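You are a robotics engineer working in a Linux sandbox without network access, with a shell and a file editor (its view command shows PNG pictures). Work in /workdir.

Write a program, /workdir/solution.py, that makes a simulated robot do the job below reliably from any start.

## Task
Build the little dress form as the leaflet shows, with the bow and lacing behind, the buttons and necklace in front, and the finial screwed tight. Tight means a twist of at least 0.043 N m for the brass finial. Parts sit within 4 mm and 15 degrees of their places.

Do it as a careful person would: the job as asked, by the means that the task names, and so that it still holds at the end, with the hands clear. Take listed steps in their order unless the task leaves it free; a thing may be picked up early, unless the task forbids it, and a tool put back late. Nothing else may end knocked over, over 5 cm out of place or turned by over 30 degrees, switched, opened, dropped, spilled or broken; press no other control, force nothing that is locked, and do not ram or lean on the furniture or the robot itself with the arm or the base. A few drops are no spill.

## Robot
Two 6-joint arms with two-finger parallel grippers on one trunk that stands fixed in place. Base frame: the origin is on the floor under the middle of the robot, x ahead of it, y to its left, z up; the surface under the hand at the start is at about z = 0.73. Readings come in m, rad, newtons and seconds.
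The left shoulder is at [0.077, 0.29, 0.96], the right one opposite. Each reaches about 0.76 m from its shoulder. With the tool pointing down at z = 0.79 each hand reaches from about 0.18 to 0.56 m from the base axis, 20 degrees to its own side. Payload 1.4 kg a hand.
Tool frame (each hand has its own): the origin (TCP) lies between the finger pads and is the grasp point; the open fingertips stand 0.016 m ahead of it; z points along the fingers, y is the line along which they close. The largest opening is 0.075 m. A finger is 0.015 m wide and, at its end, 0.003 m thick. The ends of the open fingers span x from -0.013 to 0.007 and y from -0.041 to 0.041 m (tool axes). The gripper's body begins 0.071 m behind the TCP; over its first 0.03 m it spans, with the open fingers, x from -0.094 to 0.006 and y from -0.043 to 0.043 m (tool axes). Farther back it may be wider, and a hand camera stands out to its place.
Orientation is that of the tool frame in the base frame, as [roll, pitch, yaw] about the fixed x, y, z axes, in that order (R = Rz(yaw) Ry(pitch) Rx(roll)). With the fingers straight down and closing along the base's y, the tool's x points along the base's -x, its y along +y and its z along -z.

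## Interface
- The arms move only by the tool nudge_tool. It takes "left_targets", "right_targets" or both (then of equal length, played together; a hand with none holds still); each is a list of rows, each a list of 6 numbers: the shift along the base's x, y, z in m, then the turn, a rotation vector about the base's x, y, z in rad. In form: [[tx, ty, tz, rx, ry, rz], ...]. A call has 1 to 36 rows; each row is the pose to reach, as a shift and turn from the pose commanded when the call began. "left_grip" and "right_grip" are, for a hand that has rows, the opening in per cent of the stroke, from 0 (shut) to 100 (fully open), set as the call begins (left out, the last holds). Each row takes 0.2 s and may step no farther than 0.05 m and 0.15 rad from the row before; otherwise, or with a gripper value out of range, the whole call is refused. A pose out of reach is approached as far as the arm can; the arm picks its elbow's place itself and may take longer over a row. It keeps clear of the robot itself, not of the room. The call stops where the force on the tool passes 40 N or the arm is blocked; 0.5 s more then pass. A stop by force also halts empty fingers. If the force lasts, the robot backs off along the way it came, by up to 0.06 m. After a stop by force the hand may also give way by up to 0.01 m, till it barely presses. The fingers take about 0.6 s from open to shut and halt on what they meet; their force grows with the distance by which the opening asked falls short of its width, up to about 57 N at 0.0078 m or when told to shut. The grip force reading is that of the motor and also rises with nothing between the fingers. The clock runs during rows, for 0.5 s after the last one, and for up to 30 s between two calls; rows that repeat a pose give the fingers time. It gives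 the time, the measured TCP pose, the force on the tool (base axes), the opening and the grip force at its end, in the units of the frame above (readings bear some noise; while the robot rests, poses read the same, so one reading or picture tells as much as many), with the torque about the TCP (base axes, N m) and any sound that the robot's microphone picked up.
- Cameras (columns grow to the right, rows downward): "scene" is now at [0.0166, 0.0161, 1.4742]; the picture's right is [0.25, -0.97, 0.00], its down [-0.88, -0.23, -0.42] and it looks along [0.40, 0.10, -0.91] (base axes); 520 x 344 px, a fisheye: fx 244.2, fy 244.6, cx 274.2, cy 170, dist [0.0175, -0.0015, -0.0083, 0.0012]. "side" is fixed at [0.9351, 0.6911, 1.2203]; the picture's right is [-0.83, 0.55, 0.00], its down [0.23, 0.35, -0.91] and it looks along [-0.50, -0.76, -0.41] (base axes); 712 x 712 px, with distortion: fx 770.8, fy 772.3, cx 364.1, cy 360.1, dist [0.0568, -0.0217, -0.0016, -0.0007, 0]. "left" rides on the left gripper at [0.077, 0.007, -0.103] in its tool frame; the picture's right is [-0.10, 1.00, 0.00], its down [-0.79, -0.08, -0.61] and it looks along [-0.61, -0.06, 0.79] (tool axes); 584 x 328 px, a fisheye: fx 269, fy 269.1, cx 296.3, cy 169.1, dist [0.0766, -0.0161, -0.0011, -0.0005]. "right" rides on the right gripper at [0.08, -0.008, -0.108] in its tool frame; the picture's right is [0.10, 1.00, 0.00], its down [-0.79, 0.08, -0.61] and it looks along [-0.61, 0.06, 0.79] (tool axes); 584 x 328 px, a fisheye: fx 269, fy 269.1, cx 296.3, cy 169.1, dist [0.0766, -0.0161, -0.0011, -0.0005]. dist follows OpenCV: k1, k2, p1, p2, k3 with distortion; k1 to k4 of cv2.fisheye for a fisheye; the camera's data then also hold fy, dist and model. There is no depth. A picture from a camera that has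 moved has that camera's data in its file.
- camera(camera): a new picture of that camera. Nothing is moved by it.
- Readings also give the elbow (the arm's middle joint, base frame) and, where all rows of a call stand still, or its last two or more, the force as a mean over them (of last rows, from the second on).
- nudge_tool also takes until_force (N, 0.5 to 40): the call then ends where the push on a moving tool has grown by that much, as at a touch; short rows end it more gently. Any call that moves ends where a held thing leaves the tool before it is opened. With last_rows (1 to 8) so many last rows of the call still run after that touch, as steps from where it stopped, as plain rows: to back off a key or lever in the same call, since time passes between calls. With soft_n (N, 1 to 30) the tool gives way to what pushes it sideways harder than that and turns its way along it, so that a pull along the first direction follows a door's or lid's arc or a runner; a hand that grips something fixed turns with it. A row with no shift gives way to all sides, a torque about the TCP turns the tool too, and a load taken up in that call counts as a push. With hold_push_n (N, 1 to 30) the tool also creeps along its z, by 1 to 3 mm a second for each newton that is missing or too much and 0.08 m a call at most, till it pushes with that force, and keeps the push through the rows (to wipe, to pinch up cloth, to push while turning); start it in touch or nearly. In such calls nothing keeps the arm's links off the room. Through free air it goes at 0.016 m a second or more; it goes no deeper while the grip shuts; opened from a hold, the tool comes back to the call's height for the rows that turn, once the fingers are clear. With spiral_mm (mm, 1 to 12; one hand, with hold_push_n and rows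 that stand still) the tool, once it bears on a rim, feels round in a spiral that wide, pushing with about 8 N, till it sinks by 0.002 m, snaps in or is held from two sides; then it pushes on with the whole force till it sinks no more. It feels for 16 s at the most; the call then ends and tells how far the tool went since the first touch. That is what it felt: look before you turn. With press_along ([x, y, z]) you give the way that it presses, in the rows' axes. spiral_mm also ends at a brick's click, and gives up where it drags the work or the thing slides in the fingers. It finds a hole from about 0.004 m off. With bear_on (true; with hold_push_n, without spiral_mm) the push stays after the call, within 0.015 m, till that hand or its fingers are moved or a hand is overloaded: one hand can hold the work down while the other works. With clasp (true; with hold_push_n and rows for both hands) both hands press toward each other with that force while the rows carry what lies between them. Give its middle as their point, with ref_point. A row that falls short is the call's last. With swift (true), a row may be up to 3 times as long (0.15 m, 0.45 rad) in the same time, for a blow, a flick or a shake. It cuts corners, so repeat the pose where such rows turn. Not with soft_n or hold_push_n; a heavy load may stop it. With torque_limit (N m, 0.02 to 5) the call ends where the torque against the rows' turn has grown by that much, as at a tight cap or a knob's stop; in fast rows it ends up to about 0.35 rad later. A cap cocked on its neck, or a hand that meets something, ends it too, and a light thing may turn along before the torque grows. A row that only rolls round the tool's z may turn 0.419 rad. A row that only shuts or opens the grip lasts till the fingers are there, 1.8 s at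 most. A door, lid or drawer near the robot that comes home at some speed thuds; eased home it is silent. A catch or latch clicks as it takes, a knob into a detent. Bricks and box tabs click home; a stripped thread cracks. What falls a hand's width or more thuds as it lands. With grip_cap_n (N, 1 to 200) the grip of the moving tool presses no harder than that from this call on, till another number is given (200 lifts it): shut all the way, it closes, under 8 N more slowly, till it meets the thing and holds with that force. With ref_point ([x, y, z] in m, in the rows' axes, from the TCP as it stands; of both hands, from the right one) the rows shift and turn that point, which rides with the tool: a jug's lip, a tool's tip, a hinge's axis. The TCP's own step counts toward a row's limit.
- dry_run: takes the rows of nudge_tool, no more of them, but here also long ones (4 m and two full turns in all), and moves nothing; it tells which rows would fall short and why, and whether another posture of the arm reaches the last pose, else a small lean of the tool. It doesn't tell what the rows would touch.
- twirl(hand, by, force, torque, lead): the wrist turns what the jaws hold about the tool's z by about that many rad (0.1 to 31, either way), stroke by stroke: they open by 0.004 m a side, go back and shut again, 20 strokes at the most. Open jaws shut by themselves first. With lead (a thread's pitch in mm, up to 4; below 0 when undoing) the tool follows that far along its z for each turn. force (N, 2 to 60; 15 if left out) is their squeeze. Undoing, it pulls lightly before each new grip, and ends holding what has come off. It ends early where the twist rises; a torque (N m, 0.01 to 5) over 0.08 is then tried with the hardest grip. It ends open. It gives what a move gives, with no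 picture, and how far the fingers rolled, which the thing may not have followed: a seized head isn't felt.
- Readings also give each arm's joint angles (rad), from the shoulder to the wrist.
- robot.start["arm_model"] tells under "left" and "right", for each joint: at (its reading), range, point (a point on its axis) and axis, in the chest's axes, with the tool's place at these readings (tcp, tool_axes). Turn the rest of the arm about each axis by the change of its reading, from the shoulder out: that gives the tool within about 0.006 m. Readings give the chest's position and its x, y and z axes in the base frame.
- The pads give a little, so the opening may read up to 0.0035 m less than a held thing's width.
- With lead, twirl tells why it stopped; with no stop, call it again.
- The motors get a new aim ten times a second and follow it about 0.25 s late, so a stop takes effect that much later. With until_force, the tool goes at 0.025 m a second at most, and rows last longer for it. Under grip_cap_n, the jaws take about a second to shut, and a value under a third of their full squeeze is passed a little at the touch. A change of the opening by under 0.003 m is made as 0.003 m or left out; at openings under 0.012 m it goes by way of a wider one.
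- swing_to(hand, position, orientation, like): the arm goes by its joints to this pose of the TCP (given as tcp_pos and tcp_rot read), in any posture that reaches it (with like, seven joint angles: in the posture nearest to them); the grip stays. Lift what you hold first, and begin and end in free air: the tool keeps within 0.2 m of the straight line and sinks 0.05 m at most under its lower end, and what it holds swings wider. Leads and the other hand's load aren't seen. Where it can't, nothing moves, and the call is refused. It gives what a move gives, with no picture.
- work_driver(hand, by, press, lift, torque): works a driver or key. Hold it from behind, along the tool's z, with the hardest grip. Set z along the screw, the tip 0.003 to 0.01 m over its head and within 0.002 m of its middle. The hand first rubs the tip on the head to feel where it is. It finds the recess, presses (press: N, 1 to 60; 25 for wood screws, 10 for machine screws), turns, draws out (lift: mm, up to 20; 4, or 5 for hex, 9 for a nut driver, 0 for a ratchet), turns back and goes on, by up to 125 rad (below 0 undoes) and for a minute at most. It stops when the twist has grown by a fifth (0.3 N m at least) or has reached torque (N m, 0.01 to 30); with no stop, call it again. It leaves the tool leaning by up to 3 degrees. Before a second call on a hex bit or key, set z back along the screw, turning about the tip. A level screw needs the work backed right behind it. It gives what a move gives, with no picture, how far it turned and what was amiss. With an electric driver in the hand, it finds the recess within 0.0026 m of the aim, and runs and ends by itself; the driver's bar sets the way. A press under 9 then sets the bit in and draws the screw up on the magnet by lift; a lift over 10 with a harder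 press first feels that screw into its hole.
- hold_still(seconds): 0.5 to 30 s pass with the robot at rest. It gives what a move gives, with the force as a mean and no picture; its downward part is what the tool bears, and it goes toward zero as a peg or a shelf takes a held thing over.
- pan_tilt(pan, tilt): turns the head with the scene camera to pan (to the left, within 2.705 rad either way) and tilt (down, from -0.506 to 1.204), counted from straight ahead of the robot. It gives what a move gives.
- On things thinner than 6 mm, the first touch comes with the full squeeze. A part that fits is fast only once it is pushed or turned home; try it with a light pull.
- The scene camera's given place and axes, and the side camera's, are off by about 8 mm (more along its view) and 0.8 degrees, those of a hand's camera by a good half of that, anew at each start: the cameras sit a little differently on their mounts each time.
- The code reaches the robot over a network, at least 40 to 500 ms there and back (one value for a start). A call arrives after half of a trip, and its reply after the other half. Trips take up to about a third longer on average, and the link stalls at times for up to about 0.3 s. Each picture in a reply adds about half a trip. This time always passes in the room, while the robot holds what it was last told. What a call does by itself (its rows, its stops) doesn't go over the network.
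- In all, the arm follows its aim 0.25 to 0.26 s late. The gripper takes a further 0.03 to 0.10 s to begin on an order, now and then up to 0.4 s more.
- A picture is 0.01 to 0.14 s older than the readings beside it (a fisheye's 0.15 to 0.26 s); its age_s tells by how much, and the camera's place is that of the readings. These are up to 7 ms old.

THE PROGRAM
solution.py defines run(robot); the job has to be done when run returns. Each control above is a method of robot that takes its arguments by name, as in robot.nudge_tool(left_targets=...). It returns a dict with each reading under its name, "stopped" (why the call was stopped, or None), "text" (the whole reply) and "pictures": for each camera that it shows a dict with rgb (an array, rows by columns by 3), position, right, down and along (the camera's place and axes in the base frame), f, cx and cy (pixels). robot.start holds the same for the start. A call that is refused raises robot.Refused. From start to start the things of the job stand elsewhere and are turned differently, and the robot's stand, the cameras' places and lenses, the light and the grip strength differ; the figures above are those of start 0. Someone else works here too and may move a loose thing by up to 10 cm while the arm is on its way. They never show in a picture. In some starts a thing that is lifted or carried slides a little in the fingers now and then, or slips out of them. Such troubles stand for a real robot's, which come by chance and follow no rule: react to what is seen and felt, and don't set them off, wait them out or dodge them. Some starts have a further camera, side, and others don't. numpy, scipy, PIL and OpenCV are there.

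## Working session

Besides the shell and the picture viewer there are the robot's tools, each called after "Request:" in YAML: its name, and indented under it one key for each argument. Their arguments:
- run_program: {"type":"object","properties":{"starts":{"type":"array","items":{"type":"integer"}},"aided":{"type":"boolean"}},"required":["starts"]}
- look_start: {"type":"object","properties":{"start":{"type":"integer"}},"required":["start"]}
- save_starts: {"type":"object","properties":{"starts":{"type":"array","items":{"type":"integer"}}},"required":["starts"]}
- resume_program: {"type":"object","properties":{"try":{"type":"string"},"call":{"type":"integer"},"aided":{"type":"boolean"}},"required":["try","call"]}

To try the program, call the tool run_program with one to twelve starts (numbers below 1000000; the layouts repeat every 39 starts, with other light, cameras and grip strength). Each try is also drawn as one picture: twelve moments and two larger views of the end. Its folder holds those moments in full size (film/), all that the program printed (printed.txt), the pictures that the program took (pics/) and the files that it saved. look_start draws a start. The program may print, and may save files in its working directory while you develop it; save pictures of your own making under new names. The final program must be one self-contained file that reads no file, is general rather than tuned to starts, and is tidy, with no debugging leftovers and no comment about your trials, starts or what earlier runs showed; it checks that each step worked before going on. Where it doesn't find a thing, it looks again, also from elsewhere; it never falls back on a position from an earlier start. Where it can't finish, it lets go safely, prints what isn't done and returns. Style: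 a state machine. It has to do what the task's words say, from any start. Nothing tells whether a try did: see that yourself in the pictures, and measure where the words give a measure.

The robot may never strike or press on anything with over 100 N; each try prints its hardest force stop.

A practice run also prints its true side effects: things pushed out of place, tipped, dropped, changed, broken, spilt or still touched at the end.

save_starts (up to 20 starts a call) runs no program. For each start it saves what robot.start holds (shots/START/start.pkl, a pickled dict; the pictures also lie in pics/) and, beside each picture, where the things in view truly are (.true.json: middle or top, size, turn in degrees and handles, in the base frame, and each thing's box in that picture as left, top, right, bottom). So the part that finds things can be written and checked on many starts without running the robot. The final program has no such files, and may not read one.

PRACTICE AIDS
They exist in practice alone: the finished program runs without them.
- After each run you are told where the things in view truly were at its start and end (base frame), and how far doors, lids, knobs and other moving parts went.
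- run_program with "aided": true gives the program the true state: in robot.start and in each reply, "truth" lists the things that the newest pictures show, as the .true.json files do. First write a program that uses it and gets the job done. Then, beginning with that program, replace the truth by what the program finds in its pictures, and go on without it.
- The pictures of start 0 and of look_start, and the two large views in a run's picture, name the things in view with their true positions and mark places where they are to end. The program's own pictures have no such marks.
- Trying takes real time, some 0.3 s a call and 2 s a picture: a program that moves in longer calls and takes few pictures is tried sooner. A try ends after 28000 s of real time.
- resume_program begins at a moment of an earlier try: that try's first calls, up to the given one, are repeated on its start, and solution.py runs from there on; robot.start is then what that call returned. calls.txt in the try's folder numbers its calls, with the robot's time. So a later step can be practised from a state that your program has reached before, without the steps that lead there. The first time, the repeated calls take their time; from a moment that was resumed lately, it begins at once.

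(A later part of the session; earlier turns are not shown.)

```bash
cd /workdir; grep -n "STATE fetch bust" runs/026_start1/notes.txt; n=$(grep -n "STATE fetch bust" runs/026_start1/notes.txt | head -1 | cut -d: -f1); cut -c1-260 runs/026_start1/notes.txt | sed -n "$((n-14)),$((n+62))p"
```

```text
214:[195 t337 c51] STATE fetch bust left ease 0.53 tilt 35 skew 0 seat
263:[237 t396 c57] STATE fetch bust right ease 1.00 tilt 30 skew 0 seat
[183 t324 c50] look r rig:0.96/0.88/109 boa:0.87/0.74/99 sma:0.80/0.59/240 hip:0.89/0.59/106 cor:0.87/0.59/78 || foo(9.7,-2.3,0.7|-1|0/0) sma(9.8,-2.5,0.1|0|0/0) hip(10.9,-1.9,-0.2|-2|1/0) cor(10.7,-1.7,-0.5|1|0/0)
[184 t327 c50] glide l miss [-0.9  1.3 -1. ] [ 0.4  0.2 -0.2]
[185 t327 c50] look l boa:1.00/0.96/118 lar:0.67/0.45/100 sma:0.83/0.61/150 hip:0.89/0.60/95 cor:0.97/0.63/108 || foo(9.7,-2.3,0.7|-1|0/0) sma(9.7,-2.5,0.1|0|0/0) hip(10.9,-1.9,-0.2|-2|0/0) cor(10.9,-2.3,-0.6|1|1/1)
[186 t327 c50] look r rig:0.96/0.89/109 boa:0.87/0.75/99 sma:0.80/0.59/240 hip:0.87/0.65/103 cor:0.85/0.56/79 || foo(9.7,-2.3,0.7|-1|0/0) sma(9.8,-2.6,0.1|0|0/0) hip(10.9,-1.9,-0.2|-1|1/0) cor(10.5,-2.2,-0.8|1|1/1)
[187 t329 c50] glide l miss [-0.4  0.   0.8] [-0.   0.1 -0.1]
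[188 t329 c50] look l boa:1.00/0.96/116 lar:0.64/0.44/79 sma:0.86/0.63/133 hip:0.89/0.59/103 cor:0.97/0.65/107 || foo(9.6,-2.3,0.7|-1|0/0) sma(9.8,-2.6,0.1|0|0/0) hip(10.9,-1.9,-0.2|-1|0/0) cor(10.8,-2.0,0.0|1|0/0)
[189 t329 c51] look r rig:0.96/0.88/109 boa:0.87/0.75/99 sma:0.80/0.59/241 hip:0.87/0.64/106 cor:0.86/0.62/80 || foo(9.6,-2.3,0.7|-1|0/0) sma(9.8,-2.6,0.1|0|0/0) hip(11.0,-1.9,-0.2|-1|0/0) cor(11.1,-2.0,-0.3|1|0/0)
[190 t332 c51] glide l miss [-0.8  0.5 -1.3] [0.1 0.2 0. ]
[191 t334 c51] glide l miss [-0.4  0.1  0.4] [-0.1  0.1  0. ]
[192 t335 c51] grip l 28 -> 28.1
[193 t337 c51] glide l miss [ 0.1  0.  -0.4] [-0.  -0.1 -0.1]
[194 t337 c51] look l lef:0.99/0.88/107 boa:0.99/0.96/107 sma:0.81/0.56/67 hip:0.92/0.70/73 cor:0.95/0.69/120 || foo(9.5,-2.4,0.7|-1|0/0) sma(9.4,-2.6,0.1|-1|0/0) hip(10.5,-1.8,-0.2|-1|1/0) cor(10.5,-1.5,0.2|2|0/0)
[195 t337 c51] look r rig:0.96/0.88/109 boa:0.88/0.76/98 sma:0.80/0.59/241 hip:0.86/0.70/76 cor:0.87/0.63/91 || foo(9.5,-2.5,0.7|-1|0/0) sma(9.7,-2.7,0.1|-0|0/0) hip(10.8,-1.9,-0.2|-1|1/0) cor(10.8,-1.7,-0.0|1|0/0)
[195 t337 c51] STATE decide 
[195 t337 c51] STATE fetch bust left ease 0.53 tilt 35 skew 0 seat
[196 t343 c51] travel l off [ 0.2  0.2 -0.2  0.2  0.4  0.2]
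[197 t343 c51] look l lef:0.97/0.86/107 boa:0.85/0.67/115 lar:0.73/0.43/42 bus:0.89/0.72/115 || foo(9.5,-2.5,0.7|-1|0/0) hip(10.8,-1.9,-0.2|-1|0/0) cor(10.8,-1.7,-0.2|1|0/0) bus(8.5,-2.8,1.1|1|0/0)
[198 t346 c51] glide l miss [-0.3  0.4 -0. ] [ 0.2  0.1 -0. ]
[199 t346 c52] look l lef:0.98/0.87/107 boa:0.81/0.55/107 bus:0.94/0.70/123 || foo(9.5,-2.5,0.7|-1|0/0) hip(10.8,-1.9,-0.2|-1|0/0) cor(10.8,-1.7,-0.2|1|0/0) bus(8.5,-2.9,1.0|1|0/0)
[200 t347 c52] glide l miss [0.6 0.  1.2] [ 0.2 -0.1  0. ]
[201 t347 c52] look l lef:0.98/0.88/106 boa:0.76/0.50/106 bus:0.95/0.72/125 || foo(9.5,-2.4,0.7|-1|0/0) hip(10.8,-1.9,-0.2|-1|0/0) cor(10.8,-1.6,-0.2|1|0/0) bus(8.5,-2.8,1.0|1|0/0)
[202 t349 c52] grip l 0 -> 7.9
[203 t351 c52] glide l miss [-0.4 -0.  -0.9] [-0.   0.2 -0. ]
[204 t351 c52] look l boa:0.83/0.66/106 col:0.90/0.62/27 mid:0.68/0.42/59 sma:0.77/0.55/19 bus:0.96/0.72/103 || foo(9.5,-2.4,0.7|-1|0/0) hip(10.8,-1.8,-0.2|-1|0/0) cor(10.8,-1.6,-0.2|1|0/0) bus(8.4,-3.4,0.0|1|1/0)
[204 t351 c52] STATE fit 
[205 t355 c52] travel r off [ 0.1  0.3 -0.1 -0.2 -0.3  0.4]
[206 t360 c52] travel l off [-0.  -0.2  0.3 -0.1 -0.  -0.2]
[207 t364 c52] travel r off [-0.1 -0.5  0.7 -0.3  0.2  0.2]
[207 t364 c52] watch True
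[208 t364 c53] look l boa:1.00/0.96/116 hip:0.95/0.68/13 cor:0.93/0.63/86 bus:0.93/0.61/103 || foo(9.5,-2.4,0.7|-1|0/0) hip(10.8,-1.8,-0.2|-1|0/0) cor(10.8,-1.6,-0.1|2|0/0) bus(9.3,-1.7,0.8|1|0/1)
[209 t364 c53] look r rig:0.99/0.92/109 boa:0.95/0.77/128 hip:0.95/0.75/73 cor:0.93/0.73/102 bus:0.82/0.59/64 || foo(9.6,-2.3,0.7|-1|0/0) hip(10.8,-1.9,-0.2|-1|1/0) cor(10.9,-1.7,-0.2|2|0/0) bus(10.1,-2.0,-0.3|0|1/1)
[210 t367 c53] glide l miss [-1.   0.7 -1. ] [ 0.3  0.6 -0.1]
[211 t367 c53] look l boa:1.00/0.97/110 lar:0.71/0.38/13 hip:0.95/0.69/57 cor:0.98/0.75/81 bus:0.94/0.67/103 || foo(9.6,-2.3,0.8|-1|0/0) hip(10.8,-1.8,-0.2|-1|1/0) cor(10.9,-1.6,-0.2|1|0/0) bus(10.6,-2.0,-0.3|-0|1/1)
[212 t367 c53] look r rig:0.99/0.93/109 boa:0.94/0.78/128 hip:0.95/0.75/73 cor:0.95/0.72/97 bus:0.83/0.65/81 || foo(9.6,-2.2,0.8|-1|0/0) hip(10.8,-1.8,-0.2|-1|1/0) cor(11.0,-1.6,-0.2|1|0/0) bus(10.7,-2.1,-1.0|-1|1/1)
[213 t369 c53] glide l miss [-0.9  0.6 -2.5] [ 0.3  0.4 -0.2]
[214 t369 c53] look l boa:1.00/0.98/109 lar:0.74/0.36/12 hip:0.95/0.72/57 cor:0.96/0.70/82 bus:0.92/0.64/103 || foo(9.6,-2.2,0.8|-1|0/0) hip(10.8,-1.8,-0.2|-2|1/0) cor(11.0,-1.6,-0.2|1|0/0) bus(10.3,-1.6,-0.7|-0|0/0)
[215 t369 c54] look r rig:0.99/0.93/109 boa:0.95/0.80/128 hip:0.94/0.74/73 cor:0.95/0.71/96 bus:0.87/0.68/81 || foo(9.7,-2.1,0.8|-1|0/0) hip(10.9,-1.8,-0.2|-2|1/0) cor(11.0,-1.6,-0.3|1|0/0) bus(10.3,-1.7,-1.4|-0|1/0)
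[216 t371 c54] glide l miss [-0.8  0.8 -2.6] [ 0.2  0.4 -0.1]
[217 t371 c54] look l boa:1.00/0.97/109 lar:0.75/0.37/13 hip:0.94/0.71/57 cor:0.97/0.72/82 bus:0.92/0.63/103 || foo(9.7,-2.1,0.8|-1|0/0) hip(10.8,-1.8,-0.2|-2|1/0) cor(11.0,-1.6,-0.2|1|0/0) bus(10.4,-1.6,-0.8|-0|0/0)
[218 t371 c54] look r rig:0.99/0.92/109 boa:0.95/0.80/128 hip:0.93/0.74/74 cor:0.94/0.68/96 bus:0.86/0.69/81 || foo(9.7,-2.0,0.8|-1|0/0) hip(10.9,-1.8,-0.2|-2|1/0) cor(11.0,-1.5,-0.3|1|0/0) bus(10.3,-1.8,-1.2|-0|1/0)
[219 t373 c54] glide l miss [-0.8  0.7 -2.5] [ 0.2  0.5 -0. ]
[220 t373 c54] look l boa:1.00/0.97/109 lar:0.72/0.31/11 hip:0.94/0.71/57 cor:0.96/0.72/82 bus:0.92/0.64/103 || foo(9.7,-2.1,0.8|-1|0/0) hip(10.8,-1.8,-0.2|-2|1/0) cor(11.0,-1.5,-0.3|1|0/0) bus(10.4,-1.7,-0.7|-0|0/0)
[221 t373 c55] look r rig:0.99/0.93/109 boa:0.95/0.80/128 hip:0.92/0.74/74 cor:0.95/0.72/96 bus:0.85/0.67/81 || foo(9.7,-2.0,0.8|-1|0/0) hip(10.9,-1.7,-0.2|-2|1/0) cor(11.1,-1.5,-0.3|1|0/0) bus(10.3,-1.8,-1.1|-0|1/0)
[222 t376 c55] glide l miss [-0.8  0.7 -2.4] [ 0.2  0.5 -0. ]
[223 t376 c55] look l boa:1.00/0.97/109 lar:0.72/0.31/12 hip:0.93/0.69/57 cor:0.97/0.70/82 bus:0.92/0.63/103 || foo(9.7,-2.0,0.8|-1|0/0) hip(10.8,-1.7,-0.2|-2|1/0) cor(11.1,-1.5,-0.3|1|0/0) bus(10.4,-1.7,-0.6|-0|0/0)
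[224 t376 c55] look r rig:0.99/0.93/109 boa:0.95/0.81/128 hip:0.93/0.75/74 cor:0.94/0.71/96 bus:0.87/0.70/81 || foo(9.8,-1.9,0.8|-1|0/0) hip(10.9,-1.7,-0.2|-2|1/0) cor(11.1,-1.5,-0.3|1|0/0) bus(10.3,-1.8,-0.9|-0|1/0)
[225 t378 c55] glide l miss [-0.9  0.6 -2.2] [0.2 0.5 0. ]
[226 t378 c55] look l boa:1.00/0.97/109 lar:0.69/0.18/12 hip:0.94/0.71/57 cor:0.96/0.70/80 bus:0.93/0.65/103 || foo(9.8,-1.9,0.8|-1|0/0) hip(10.9,-1.7,-0.2|-2|1/0) cor(11.1,-1.5,-0.3|1|0/0) bus(10.4,-1.7,-0.5|-0|0/0)
[227 t378 c55] look r rig:0.99/0.93/109 boa:0.95/0.82/128 hip:0.92/0.73/74 cor:0.96/0.72/96 bus:0.85/0.66/81 || foo(9.8,-1.9,0.8|-1|0/0) hip(10.9,-1.7,-0.2|-2|1/0) cor(11.1,-1.5,-0.3|1|0/0) bus(10.4,-1.8,-0.9|-0|0/0)
[227 t378 c55] STATE recover the bust can't be lined up @line_up:1980 < fit:2002 < fit:2308 < g:2411
[228 t381 c55] glide l miss [-0.5  0.7 -0.4] [-0.1 -0.1  0. ]
[228 t381 c55] STATE decide 
[228 t381 c55] STATE put_aside 
[229 t385 c56] travel r off [ 0.7  0.  -0.2 -0.2  0.1  0.4]
[230 t389 c56] travel l off [0.  0.  0.1 0.3 0.4 0.1]
[231 t389 c56] look l boa:0.77/0.63/95 lar:0.68/0.48/79 mid:0.55/0.40/67 sma:0.47/0.39/10 bus:0.96/0.77/102 || foo(9.7,-1.9,0.8|-1|0/0) hip(10.9,-1.7,-0.2|-2|1/0) cor(11.1,-1.5,-0.3|1|0/0) bus(10.6,-2.0,0.0|0|0/1)
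[232 t391 c56] glide l miss [-0.1 -0.1  0.8] [-0.1 -0.3  0. ]
[233 t391 c56] look l boa:0.69/0.56/92 lar:0.80/0.55/89 mid:0.50/0.30/35 bus:0.97/0.79/103 || foo(9.7,-1.9,0.8|-1|0/0) hip(10.8,-1.7,-0.2|-2|1/0) cor(11.1,-1.5,-0.3|1|0/0) bus(11.0,-2.3,0.3|0|0/1)
[234 t393 c56] glide l miss [-0.1 -1.1  1.6] [-0.2 -0.  -0.1]
[235 t394 c56] grip l 28 -> 28.1
[236 t396 c56] glide l miss [-0.  -0.6 -1.8] [-0.3 -0.  -0.1]
[237 t396 c56] look l lef:0.99/0.88/106 boa:0.80/0.64/95 lar:0.60/0.43/61 mid:0.53/0.47/41 bus:0.97/0.76/109 || foo(9.7,-1.9,0.8|-1|0/0) hip(10.8,-1.7,-0.2|-2|1/0) cor(11.1,-1.5,-0.3|1|0/0) bus(11.5,-3.1,0.5|-0|0/0)
[237 t396 c56] STATE decide 
[237 t396 c57] STATE fetch bust right ease 1.00 tilt 30 skew 0 seat
[238 t403 c57] travel l off [ 0.2 -0.4 -0.1 -0.2  0.   0.1]
[239 t406 c57] travel r off [ 0.1 -0.   0.3 -0.2  0.   0. ]
[240 t406 c57] look r rig:1.00/0.95/108 boa:0.66/0.47/99 mid:0.55/0.32/85 sma:0.34/0.19/16 bus:0.93/0.70/115 || foo(9.7,-2.0,0.8|-1|0/0) hip(10.8,-1.8,-0.2|-2|1/0) cor(11.0,-1.5,-0.3|1|0/0) bus(11.4,-3.1,0.5|-0|0/0)
[241 t409 c57] glide r miss [0.5 0.7 0.2] [ 0.2 -0.1 -0.1]
[242 t409 c57] look r rig:1.00/0.96/108 boa:0.58/0.41/93 lar:0.68/0.50/109 mid:0.46/0.29/53 bus:0.93/0.70/126 || foo(9.7,-2.0,0.8|-1|0/0) hip(10.8,-1.8,-0.2|-2|1/0) cor(11.0,-1.5,-0.3|1|0/0) bus(11.4,-3.1,0.6|-0|0/0)
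[243 t410 c57] glide r miss [0.3 0.6 0.6] [ 0.2 -0.1 -0.2]
[244 t410 c57] look r rig:1.00/0.96/108 boa:0.55/0.37/92 lar:0.70/0.43/99 mid:0.46/0.31/37 bus:0.89/0.72/124 || foo(9.7,-2.1,0.8|-1|0/0) hip(10.8,-1.8,-0.2|-2|1/0) cor(11.0,-1.5,-0.3|1|0/0) bus(11.3,-3.0,0.6|0|0/0)
[245 t412 c57] grip r 0 -> 7.9
[246 t414 c57] STATE recover the right arm stopped: stopped in row 5 (right hand): the held thing left the tool; the commanded pose is now the measured one @command:1439 < follow:1449 < glide:1473 < g:2411 < pick:1855 < fetch:2280 < g:2411
[247 t415 c57] grip r 28 -> 28.1
[247 t415 c57] STATE decide 
[247 t415 c57] STATE search 
[248 t419 c57] travel r off [ 0.4 -0.1  0.1 -0.2  0.5  0.7]
```

```bash
cd /workdir; wc -l src/*.py; cat runs/026_start1/notes.txt | tail -80 | cut -c1-260
```

```text
   112 src/10_geometry.py
   118 src/20_kinematics.py
   132 src/30_shapes.py
    34 src/32_tables.py
    38 src/34_parts.py
   163 src/40_belief.py
   367 src/50_vision.py
   219 src/55_search.py
   169 src/60_room.py
   135 src/70_rig.py
    83 src/75_views.py
   205 src/80_plans.py
   243 src/85_handling.py
   178 src/88_finial.py
   179 src/90_builder.py
  2375 total
[220 t373 c54] look l boa:1.00/0.97/109 lar:0.72/0.31/11 hip:0.94/0.71/57 cor:0.96/0.72/82 bus:0.92/0.64/103 || foo(9.7,-2.1,0.8|-1|0/0) hip(10.8,-1.8,-0.2|-2|1/0) cor(11.0,-1.5,-0.3|1|0/0) bus(10.4,-1.7,-0.7|-0|0/0)
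[221 t373 c55] look r rig:0.99/0.93/109 boa:0.95/0.80/128 hip:0.92/0.74/74 cor:0.95/0.72/96 bus:0.85/0.67/81 || foo(9.7,-2.0,0.8|-1|0/0) hip(10.9,-1.7,-0.2|-2|1/0) cor(11.1,-1.5,-0.3|1|0/0) bus(10.3,-1.8,-1.1|-0|1/0)
[222 t376 c55] glide l miss [-0.8  0.7 -2.4] [ 0.2  0.5 -0. ]
[223 t376 c55] look l boa:1.00/0.97/109 lar:0.72/0.31/12 hip:0.93/0.69/57 cor:0.97/0.70/82 bus:0.92/0.63/103 || foo(9.7,-2.0,0.8|-1|0/0) hip(10.8,-1.7,-0.2|-2|1/0) cor(11.1,-1.5,-0.3|1|0/0) bus(10.4,-1.7,-0.6|-0|0/0)
[224 t376 c55] look r rig:0.99/0.93/109 boa:0.95/0.81/128 hip:0.93/0.75/74 cor:0.94/0.71/96 bus:0.87/0.70/81 || foo(9.8,-1.9,0.8|-1|0/0) hip(10.9,-1.7,-0.2|-2|1/0) cor(11.1,-1.5,-0.3|1|0/0) bus(10.3,-1.8,-0.9|-0|1/0)
[225 t378 c55] glide l miss [-0.9  0.6 -2.2] [0.2 0.5 0. ]
[226 t378 c55] look l boa:1.00/0.97/109 lar:0.69/0.18/12 hip:0.94/0.71/57 cor:0.96/0.70/80 bus:0.93/0.65/103 || foo(9.8,-1.9,0.8|-1|0/0) hip(10.9,-1.7,-0.2|-2|1/0) cor(11.1,-1.5,-0.3|1|0/0) bus(10.4,-1.7,-0.5|-0|0/0)
[227 t378 c55] look r rig:0.99/0.93/109 boa:0.95/0.82/128 hip:0.92/0.73/74 cor:0.96/0.72/96 bus:0.85/0.66/81 || foo(9.8,-1.9,0.8|-1|0/0) hip(10.9,-1.7,-0.2|-2|1/0) cor(11.1,-1.5,-0.3|1|0/0) bus(10.4,-1.8,-0.9|-0|0/0)
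[227 t378 c55] STATE recover the bust can't be lined up @line_up:1980 < fit:2002 < fit:2308 < g:2411
[228 t381 c55] glide l miss [-0.5  0.7 -0.4] [-0.1 -0.1  0. ]
[228 t381 c55] STATE decide 
[228 t381 c55] STATE put_aside 
[229 t385 c56] travel r off [ 0.7  0.  -0.2 -0.2  0.1  0.4]
[230 t389 c56] travel l off [0.  0.  0.1 0.3 0.4 0.1]
[231 t389 c56] look l boa:0.77/0.63/95 lar:0.68/0.48/79 mid:0.55/0.40/67 sma:0.47/0.39/10 bus:0.96/0.77/102 || foo(9.7,-1.9,0.8|-1|0/0) hip(10.9,-1.7,-0.2|-2|1/0) cor(11.1,-1.5,-0.3|1|0/0) bus(10.6,-2.0,0.0|0|0/1)
[232 t391 c56] glide l miss [-0.1 -0.1  0.8] [-0.1 -0.3  0. ]
[233 t391 c56] look l boa:0.69/0.56/92 lar:0.80/0.55/89 mid:0.50/0.30/35 bus:0.97/0.79/103 || foo(9.7,-1.9,0.8|-1|0/0) hip(10.8,-1.7,-0.2|-2|1/0) cor(11.1,-1.5,-0.3|1|0/0) bus(11.0,-2.3,0.3|0|0/1)
[234 t393 c56] glide l miss [-0.1 -1.1  1.6] [-0.2 -0.  -0.1]
[235 t394 c56] grip l 28 -> 28.1
[236 t396 c56] glide l miss [-0.  -0.6 -1.8] [-0.3 -0.  -0.1]
[237 t396 c56] look l lef:0.99/0.88/106 boa:0.80/0.64/95 lar:0.60/0.43/61 mid:0.53/0.47/41 bus:0.97/0.76/109 || foo(9.7,-1.9,0.8|-1|0/0) hip(10.8,-1.7,-0.2|-2|1/0) cor(11.1,-1.5,-0.3|1|0/0) bus(11.5,-3.1,0.5|-0|0/0)
[237 t396 c56] STATE decide 
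[237 t396 c57] STATE fetch bust right ease 1.00 tilt 30 skew 0 seat
[238 t403 c57] travel l off [ 0.2 -0.4 -0.1 -0.2  0.   0.1]
[239 t406 c57] travel r off [ 0.1 -0.   0.3 -0.2  0.   0. ]
[240 t406 c57] look r rig:1.00/0.95/108 boa:0.66/0.47/99 mid:0.55/0.32/85 sma:0.34/0.19/16 bus:0.93/0.70/115 || foo(9.7,-2.0,0.8|-1|0/0) hip(10.8,-1.8,-0.2|-2|1/0) cor(11.0,-1.5,-0.3|1|0/0) bus(11.4,-3.1,0.5|-0|0/0)
[241 t409 c57] glide r miss [0.5 0.7 0.2] [ 0.2 -0.1 -0.1]
[242 t409 c57] look r rig:1.00/0.96/108 boa:0.58/0.41/93 lar:0.68/0.50/109 mid:0.46/0.29/53 bus:0.93/0.70/126 || foo(9.7,-2.0,0.8|-1|0/0) hip(10.8,-1.8,-0.2|-2|1/0) cor(11.0,-1.5,-0.3|1|0/0) bus(11.4,-3.1,0.6|-0|0/0)
[243 t410 c57] glide r miss [0.3 0.6 0.6] [ 0.2 -0.1 -0.2]
[244 t410 c57] look r rig:1.00/0.96/108 boa:0.55/0.37/92 lar:0.70/0.43/99 mid:0.46/0.31/37 bus:0.89/0.72/124 || foo(9.7,-2.1,0.8|-1|0/0) hip(10.8,-1.8,-0.2|-2|1/0) cor(11.0,-1.5,-0.3|1|0/0) bus(11.3,-3.0,0.6|0|0/0)
[245 t412 c57] grip r 0 -> 7.9
[246 t414 c57] STATE recover the right arm stopped: stopped in row 5 (right hand): the held thing left the tool; the commanded pose is now the measured one @command:1439 < follow:1449 < glide:1473 < g:2411 < pick:1855 < fetch:2280 < g:2411
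[247 t415 c57] grip r 28 -> 28.1
[247 t415 c57] STATE decide 
[247 t415 c57] STATE search 
[248 t419 c57] travel r off [ 0.4 -0.1  0.1 -0.2  0.5  0.7]
[249 t423 c58] travel l off [ 0.  -0.3  0.2 -0.2 -0.1  0. ]
[251 t428 c58] travel l off [-0.2 -0.1  0.3 -0.4 -0.2  0. ]
[253 t434 c58] travel l off [ 0.5 -0.1  0.  -0.2  0.2  0.2]
[254 t438 c58] travel r off [ 0.1 -0.  -0.   0.1  0.1 -0. ]
[256 t441 c58] travel r off [-0.2  0.  -0.  -0.1 -0.6 -0.6]
[257 t441 c61] STATE decide 
[257 t441 c62] STATE recover no hand can fetch the next part @decide:2276 < g:2411
[257 t441 c62] STATE decide 
[257 t441 c63] STATE recover no hand can fetch the next part @decide:2276 < g:2411
[257 t441 c63] STATE decide 
[257 t441 c64] STATE recover no hand can fetch the next part @decide:2276 < g:2411
[257 t441 c64] STATE decide 
[257 t441 c64] STATE recover no hand can fetch the next part @decide:2276 < g:2411
[257 t441 c64] STATE decide 
[257 t441 c65] STATE recover no hand can fetch the next part @decide:2276 < g:2411
[257 t441 c65] STATE decide 
[257 t441 c66] STATE recover no hand can fetch the next part @decide:2276 < g:2411
[257 t441 c66] STATE decide 
[257 t441 c67] STATE recover no hand can fetch the next part @decide:2276 < g:2411
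[257 t441 c67] STATE decide 
[257 t441 c67] STATE recover no hand can fetch the next part @decide:2276 < g:2411
[257 t441 c67] STATE decide 
[257 t441 c68] STATE recover no hand can fetch the next part @decide:2276 < g:2411
[257 t441 c68] STATE decide 
[257 t441 c69] STATE recover no hand can fetch the next part @decide:2276 < g:2411
[257 t441 c69] STATE decide 
[257 t441 c70] STATE recover no hand can fetch the next part @decide:2276 < g:2411
[257 t441 c70] STATE decide 
[257 t441 c71] STATE recover no hand can fetch the next part @decide:2276 < g:2411
[257 t441 c71] STATE decide 
[257 t441 c72] STATE recover no hand can fetch the next part @decide:2276 < g:2411
[257 t441 c72] STATE decide 
[257 t441 c72] STATE recover no hand can fetch the next part @decide:2276 < g:2411
[257 t441 c72] STATE decide 
[257 t441 c73] STATE recover no hand can fetch the next part @decide:2276 < g:2411
[257 t441 c73] STATE decide 
[257 t441 c74] STATE recover no hand can fetch the next part @decide:2276 < g:2411
[257 t441 c74] STATE decide 
[257 t441 c75] STATE recover no hand can fetch the next part @decide:2276 < g:2411
[257 t441 c75] STATE decide 
[257 t441 c76] STATE recover no hand can fetch the next part @decide:2276 < g:2411
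[257 t441 c76] STATE decide 
[257 t441 c77] STATE finish 
[258 t464 c77] travel r off [-0.  -0.2  0.1 -0.3  0.   0.3]
```

```bash
cd /workdir; cat src/70_rig.py src/75_views.py
```

```text
# ---------------------------------------------------------------------------------------
# The robot's controls, in terms of true poses.
# ---------------------------------------------------------------------------------------

class Setback(Exception):
    """A step didn't come out as it should."""


ROWS_A_CALL = 36
PARKED = {hand: inverse(side, shift([0.22, 0.4 * side, 1.02]) @ tool_turn(0.35 * side, 0.2))
          for hand, side in SIDE.items()}


def paced(side, path, speeds):
    """The rows of a path whose steps may be taken at these speeds (m a row), eased in and out."""
    tools = forward(side, path).tool
    marks = carry(tools, np.array([(0, 0, 0.016), (0.09, 0, -0.11), (-0.06, 0, -0.17)]))
    went, turned = length(np.diff(marks, axis=0)).max(-1), length(gap(tools[:-1], tools[1:])[:, 3:])
    along = np.cumsum(went) - went / 2
    ends = np.minimum(along, went.sum() - along)
    speeds = np.minimum(speeds, np.sqrt(0.02 * (ends + MM)))
    speeds = np.sqrt(np.min(speeds**2 + 0.02 * abs(along[:, None] - along), 1))
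    time = np.r_[0, np.cumsum(np.maximum(went / speeds, turned / 0.13) + 1e-9)]
    ticks = np.linspace(0, time[-1], 2 + int(time[-1]))[1:]
    return np.stack([np.interp(ticks, time, angles) for angles in path.T], -1)


def sense_after(sense, steps):
    """On which side of their play the joints lie after each of some steps."""
    senses = []
    for step in steps:
        sense = np.clip(sense + step / 0.004, -1, 1)
        senses.append(sense)
    return np.array(senses)


class Rig:
    def __init__(self, robot):
        self.robot, self.belief, self.reading = robot, Belief(), robot.start
        self.aims, self.blank, self.random = {}, {}, np.random.default_rng(0)
        for hand, side in SIDE.items():
            posture = Posture(self.angles(hand), np.zeros(6), self.width(hand))
            self.belief.move_arm(hand, posture)
            self.aims[hand] = forward(side, posture.q).tool
        for hand in SIDE:
            self.blank[hand] = View(hand, robot.start["pictures"][hand], self.belief.posture)
            self.blank[hand].aim(self.belief)

    def angles(self, hand):
        return np.array(self.reading[f"{hand}_joint angles"])[JOINTS_READ]

    def width(self, hand):
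        return self.reading[f"{hand}_width"]

    def picture(self, source):
        picture = self.robot.camera(camera=source)["pictures"][source]
        if source not in SIDE:
            axes = np.stack([picture[key] for key in ("right", "down", "along")], -1)
            self.belief.put("scene camera", pose(rot(rotvec(axes)), picture["position"]),
                            sigmas(8, 12, 0.8, 0.8))
        return View(source, picture, self.belief.posture)

    def look(self, hand, skip=()):
        """Takes a picture and corrects the belief by it."""
        view = self.picture(hand)
        view.seen = track(self.belief, view, skip)
        return view

    def command(self, hand, tools, opening=None, trail=None):
        """One call that takes the tool, as the robot reckons it, through some poses."""
        orders = {f"{hand}_targets": gap(self.aims[hand], tools).tolist()}
        if opening is not None:
            orders[f"{hand}_grip"] = float(np.clip(100 * opening / STROKE, 0, 100))
        try:
            self.reading = self.robot.nudge_tool(**orders)
        except self.robot.Refused as refusal:
            raise Setback(f"a move was refused: {refusal}") from refusal
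        for each, before in list(self.belief.posture.items()):
            q = self.angles(each)
            steps = [q - before.q]
            if each == hand and trail is not None and len(trail) > 3 and not self.reading["stopped"]:
                steps = np.diff(np.vstack([before.q, trail]), axis=0) + (q - trail[-1]) / len(trail)
            self.belief.move_arm(each, Posture(q, sense_after(before.sense, steps)[-1], self.width(each)))
        self.aims[hand] = tools[-1]
        if self.reading["stopped"]:
            self.aims[hand] = forward(SIDE[hand], self.angles(hand)).tool
            raise Setback(f"the {hand} arm stopped: {self.reading['stopped']}")

    def follow(self, hand, path, speeds, opening=None, rest=1):
        """Moves an arm along true joint angles, from where it is, and lets it come to rest."""
        side, now = SIDE[hand], self.belief.posture[hand]
        rows = paced(side, path, np.broadcast_to(speeds, len(path))[1:])
        senses = sense_after(now.sense, np.diff(np.vstack([path[0], rows]), axis=0))
        read = rows - self.belief.joint_error(hand, rows, senses, abs(rows - path[0]))
        read = np.vstack([read] + [read[-1:]] * rest)
        for part in np.array_split(read, -(-len(read) // ROWS_A_CALL)):
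            self.command(hand, forward(side, part).tool, opening, part)

    def travel(self, hand, goal, opening=None, margin=TRAVEL_GAP):
        """Takes an arm to these joint angles on a free way, with the other one out of it."""
        width = max(self.width(hand), opening or 0)
        room = Room(self.belief, hand, width)
        path = room.path(goal, margin) if room.gaps(goal) > 0 else None
        if path is None and not self.is_parked(OTHER[hand]):
            self.park(OTHER[hand], make_way=False)
            room = Room(self.belief, hand, width)
            path = room.path(goal, margin)
        if path is None:
            raise Setback(f"the {hand} arm has no free way")
        self.follow(hand, path, np.clip(0.9 * room.gaps(path), 0.008, 0.045), opening)
        now = forward(SIDE[hand], self.angles(hand)).tool
        self.aims[hand] = nudged(self.aims[hand], 0.5 * gap(self.aims[hand], now))

    def glide(self, hand, *tools, speed=0.008, opening=None, rest=1):
        """Moves the tool in straight lines through some true poses."""
        corners = [self.belief.place(hand), *tools]
        line = np.concatenate([tool_line(a, b) for a, b in zip(corners, corners[1:])])
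        path = np.vstack([self.belief.joints(hand), self.belief.solve(hand, line)])
        if not np.all(joint_room(path) > -0.05):
            raise Setback(f"the {hand} arm can't reach")
        self.follow(hand, path, speed, opening, rest)

    def grip(self, hand, opening):
        self.command(hand, self.aims[hand][None], opening)

    def is_parked(self, hand):
        return abs(self.belief.joints(hand) - PARKED[hand]).max() < 0.15

    def park(self, hand, make_way=True):
        if self.is_parked(hand):
            return
        if make_way or Room(self.belief, hand).path(PARKED[hand]) is not None:
            self.travel(hand, PARKED[hand])


# ---------------------------------------------------------------------------------------
# Where to look from.
# ---------------------------------------------------------------------------------------

def work_top(belief, cell, rim=0.04):
    """Points on the board and round it that the robot's chest doesn't cover."""
    x, y = grid(*[np.arange(-half - rim, half + rim, cell) for half in BOARD_HALF])
    points = carry(belief.place("board"), np.c_[x, y, 0 * x][y < LEAFLET_FOOT[0]])
    return points[box_gap(points[:, :2], CHEST_MIDDLE[:2], CHEST_HALF[:2]) > 0.01]


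def sight(belief, blank, tools, points):
    """How sharply the camera at each tool pose sees each point: 1 from 0.25 m, 0 if not at all."""
    frames = tools @ belief.value[blank.camera]
    rays = frames[:, None, :3, 3] - points
    shown = blank.shows(blank.lens.pixels(carry(invert(frames), points)))
    return shown * np.minimum(0.25 / length(rays), 1.3) ** 2, unit(rays)


def survey_views(rig, points, count):
    """Hands and joint angles from which the points are seen well, each of them several times."""
    belief, options = rig.belief, {}
    for hand, blank in rig.blank.items():
        bearing, reach, z, swing, tilt = rig.random.uniform(
            (-1.3, 0.18, 0.88, -1.3, -0.35), (1.3, 0.6, 1.0, 1.3, 0.8), (1500, 5)).T
        tools = (shift(arm_base(SIDE[hand]) * (1, 1, 0)) @ spin(bearing) @ shift(np.c_[reach, 0 * z, z])
                 @ tool_turn(swing, tilt))
        q, gaps = Room(belief, hand, STROKE, other=False).fits(tools, 0.2)
        sharpness, rays = sight(belief, blank, tools[gaps > 0.05], points)
        options[hand] = q[gaps > 0.05], sharpness * np.clip(2.5 * rays[..., 2] - 0.9, 0, 1)
    seen, chosen = np.zeros(len(points)), []
    for hand in (list(SIDE) * count)[:count]:
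        q, worth = options[hand]
        gains = (np.exp(-seen / 1.2) - np.exp(-(seen + worth) / 1.2)).sum(1)
        for earlier_hand, earlier in chosen:
            if earlier_hand == hand:
                gains *= np.minimum(length(q - earlier) / 0.9, 1)
        if gains.any():
            chosen.append((hand, q[np.argmax(gains)]))
            seen += worth[np.argmax(gains)]
    return sorted(chosen, key=lambda view: (view[0], view[1][0]))


def survey(rig, points, count):
    """Pictures of the points from several places."""
    views = []
    for hand, q in survey_views(rig, points, count):
        rig.park(OTHER[hand])
        rig.travel(hand, q, STROKE, margin=0.03)
        views.append(rig.picture(hand))
    return views


def watch(rig, hand, points, liking, keep_off=()):
    """Brings a free hand's camera to where it sees all points, from a side that is liked.

    liking rates the directions from the points to the camera; keep_off are joint angles that
    the other arm is going to take.  Tells whether there is such a place.
    """
    belief, blank, middle = rig.belief, rig.blank[hand], points.mean(0)
    swing, tilt, roll, distance, column, row = rig.random.uniform(
        (-1.7, -0.2, -0.6, 0.14, 0.2, 0.1), (1.7, 1.9, 0.6, 0.32, 0.8, 0.6), (6000, 6)).T
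    turns = tool_turn(np.arctan2(*(middle - arm_base(SIDE[hand]))[1::-1]) + swing, tilt) @ spin(roll)
    ahead = distance[:, None] * blank.lens.rays(np.c_[column, row] * blank.lens.size)
    tools = shift(middle - carry(turns @ belief.value[blank.camera], ahead[:, None])[:, 0]) @ turns
    tools[0] = belief.place(hand)
    sharpness, rays = sight(belief, blank, tools, points)
    worth = sharpness.min(1) * liking(rays.mean(1)) * np.r_[1.4, np.ones(len(tools) - 1)]
    room = Room(belief, hand, STROKE)
    room.balls = np.vstack([room.balls] + [placed_balls(belief, OTHER[hand], q) for q in keep_off])
    screens = np.vstack([room.balls] + [moved_balls(belief.place(name), PART_BALLS[name])
                                        for name in belief.parts() if belief.parent[name] == "board"
                                        and name != "foot"])
    for chosen in np.array_split(np.argsort(-worth), 12):
        for i, q, free in zip(chosen, *room.fits(tools[chosen], 0.15)):
            eye = carry(tools[i], belief.value[blank.camera][:3, 3])
            if worth[i] > 0.05 and free > 0.025 and not behind_balls(points, eye, screens).any():
                if i == 0 or room.path(q) is not None:
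                    rig.travel(hand, q, STROKE)
                    return True
    return False
```

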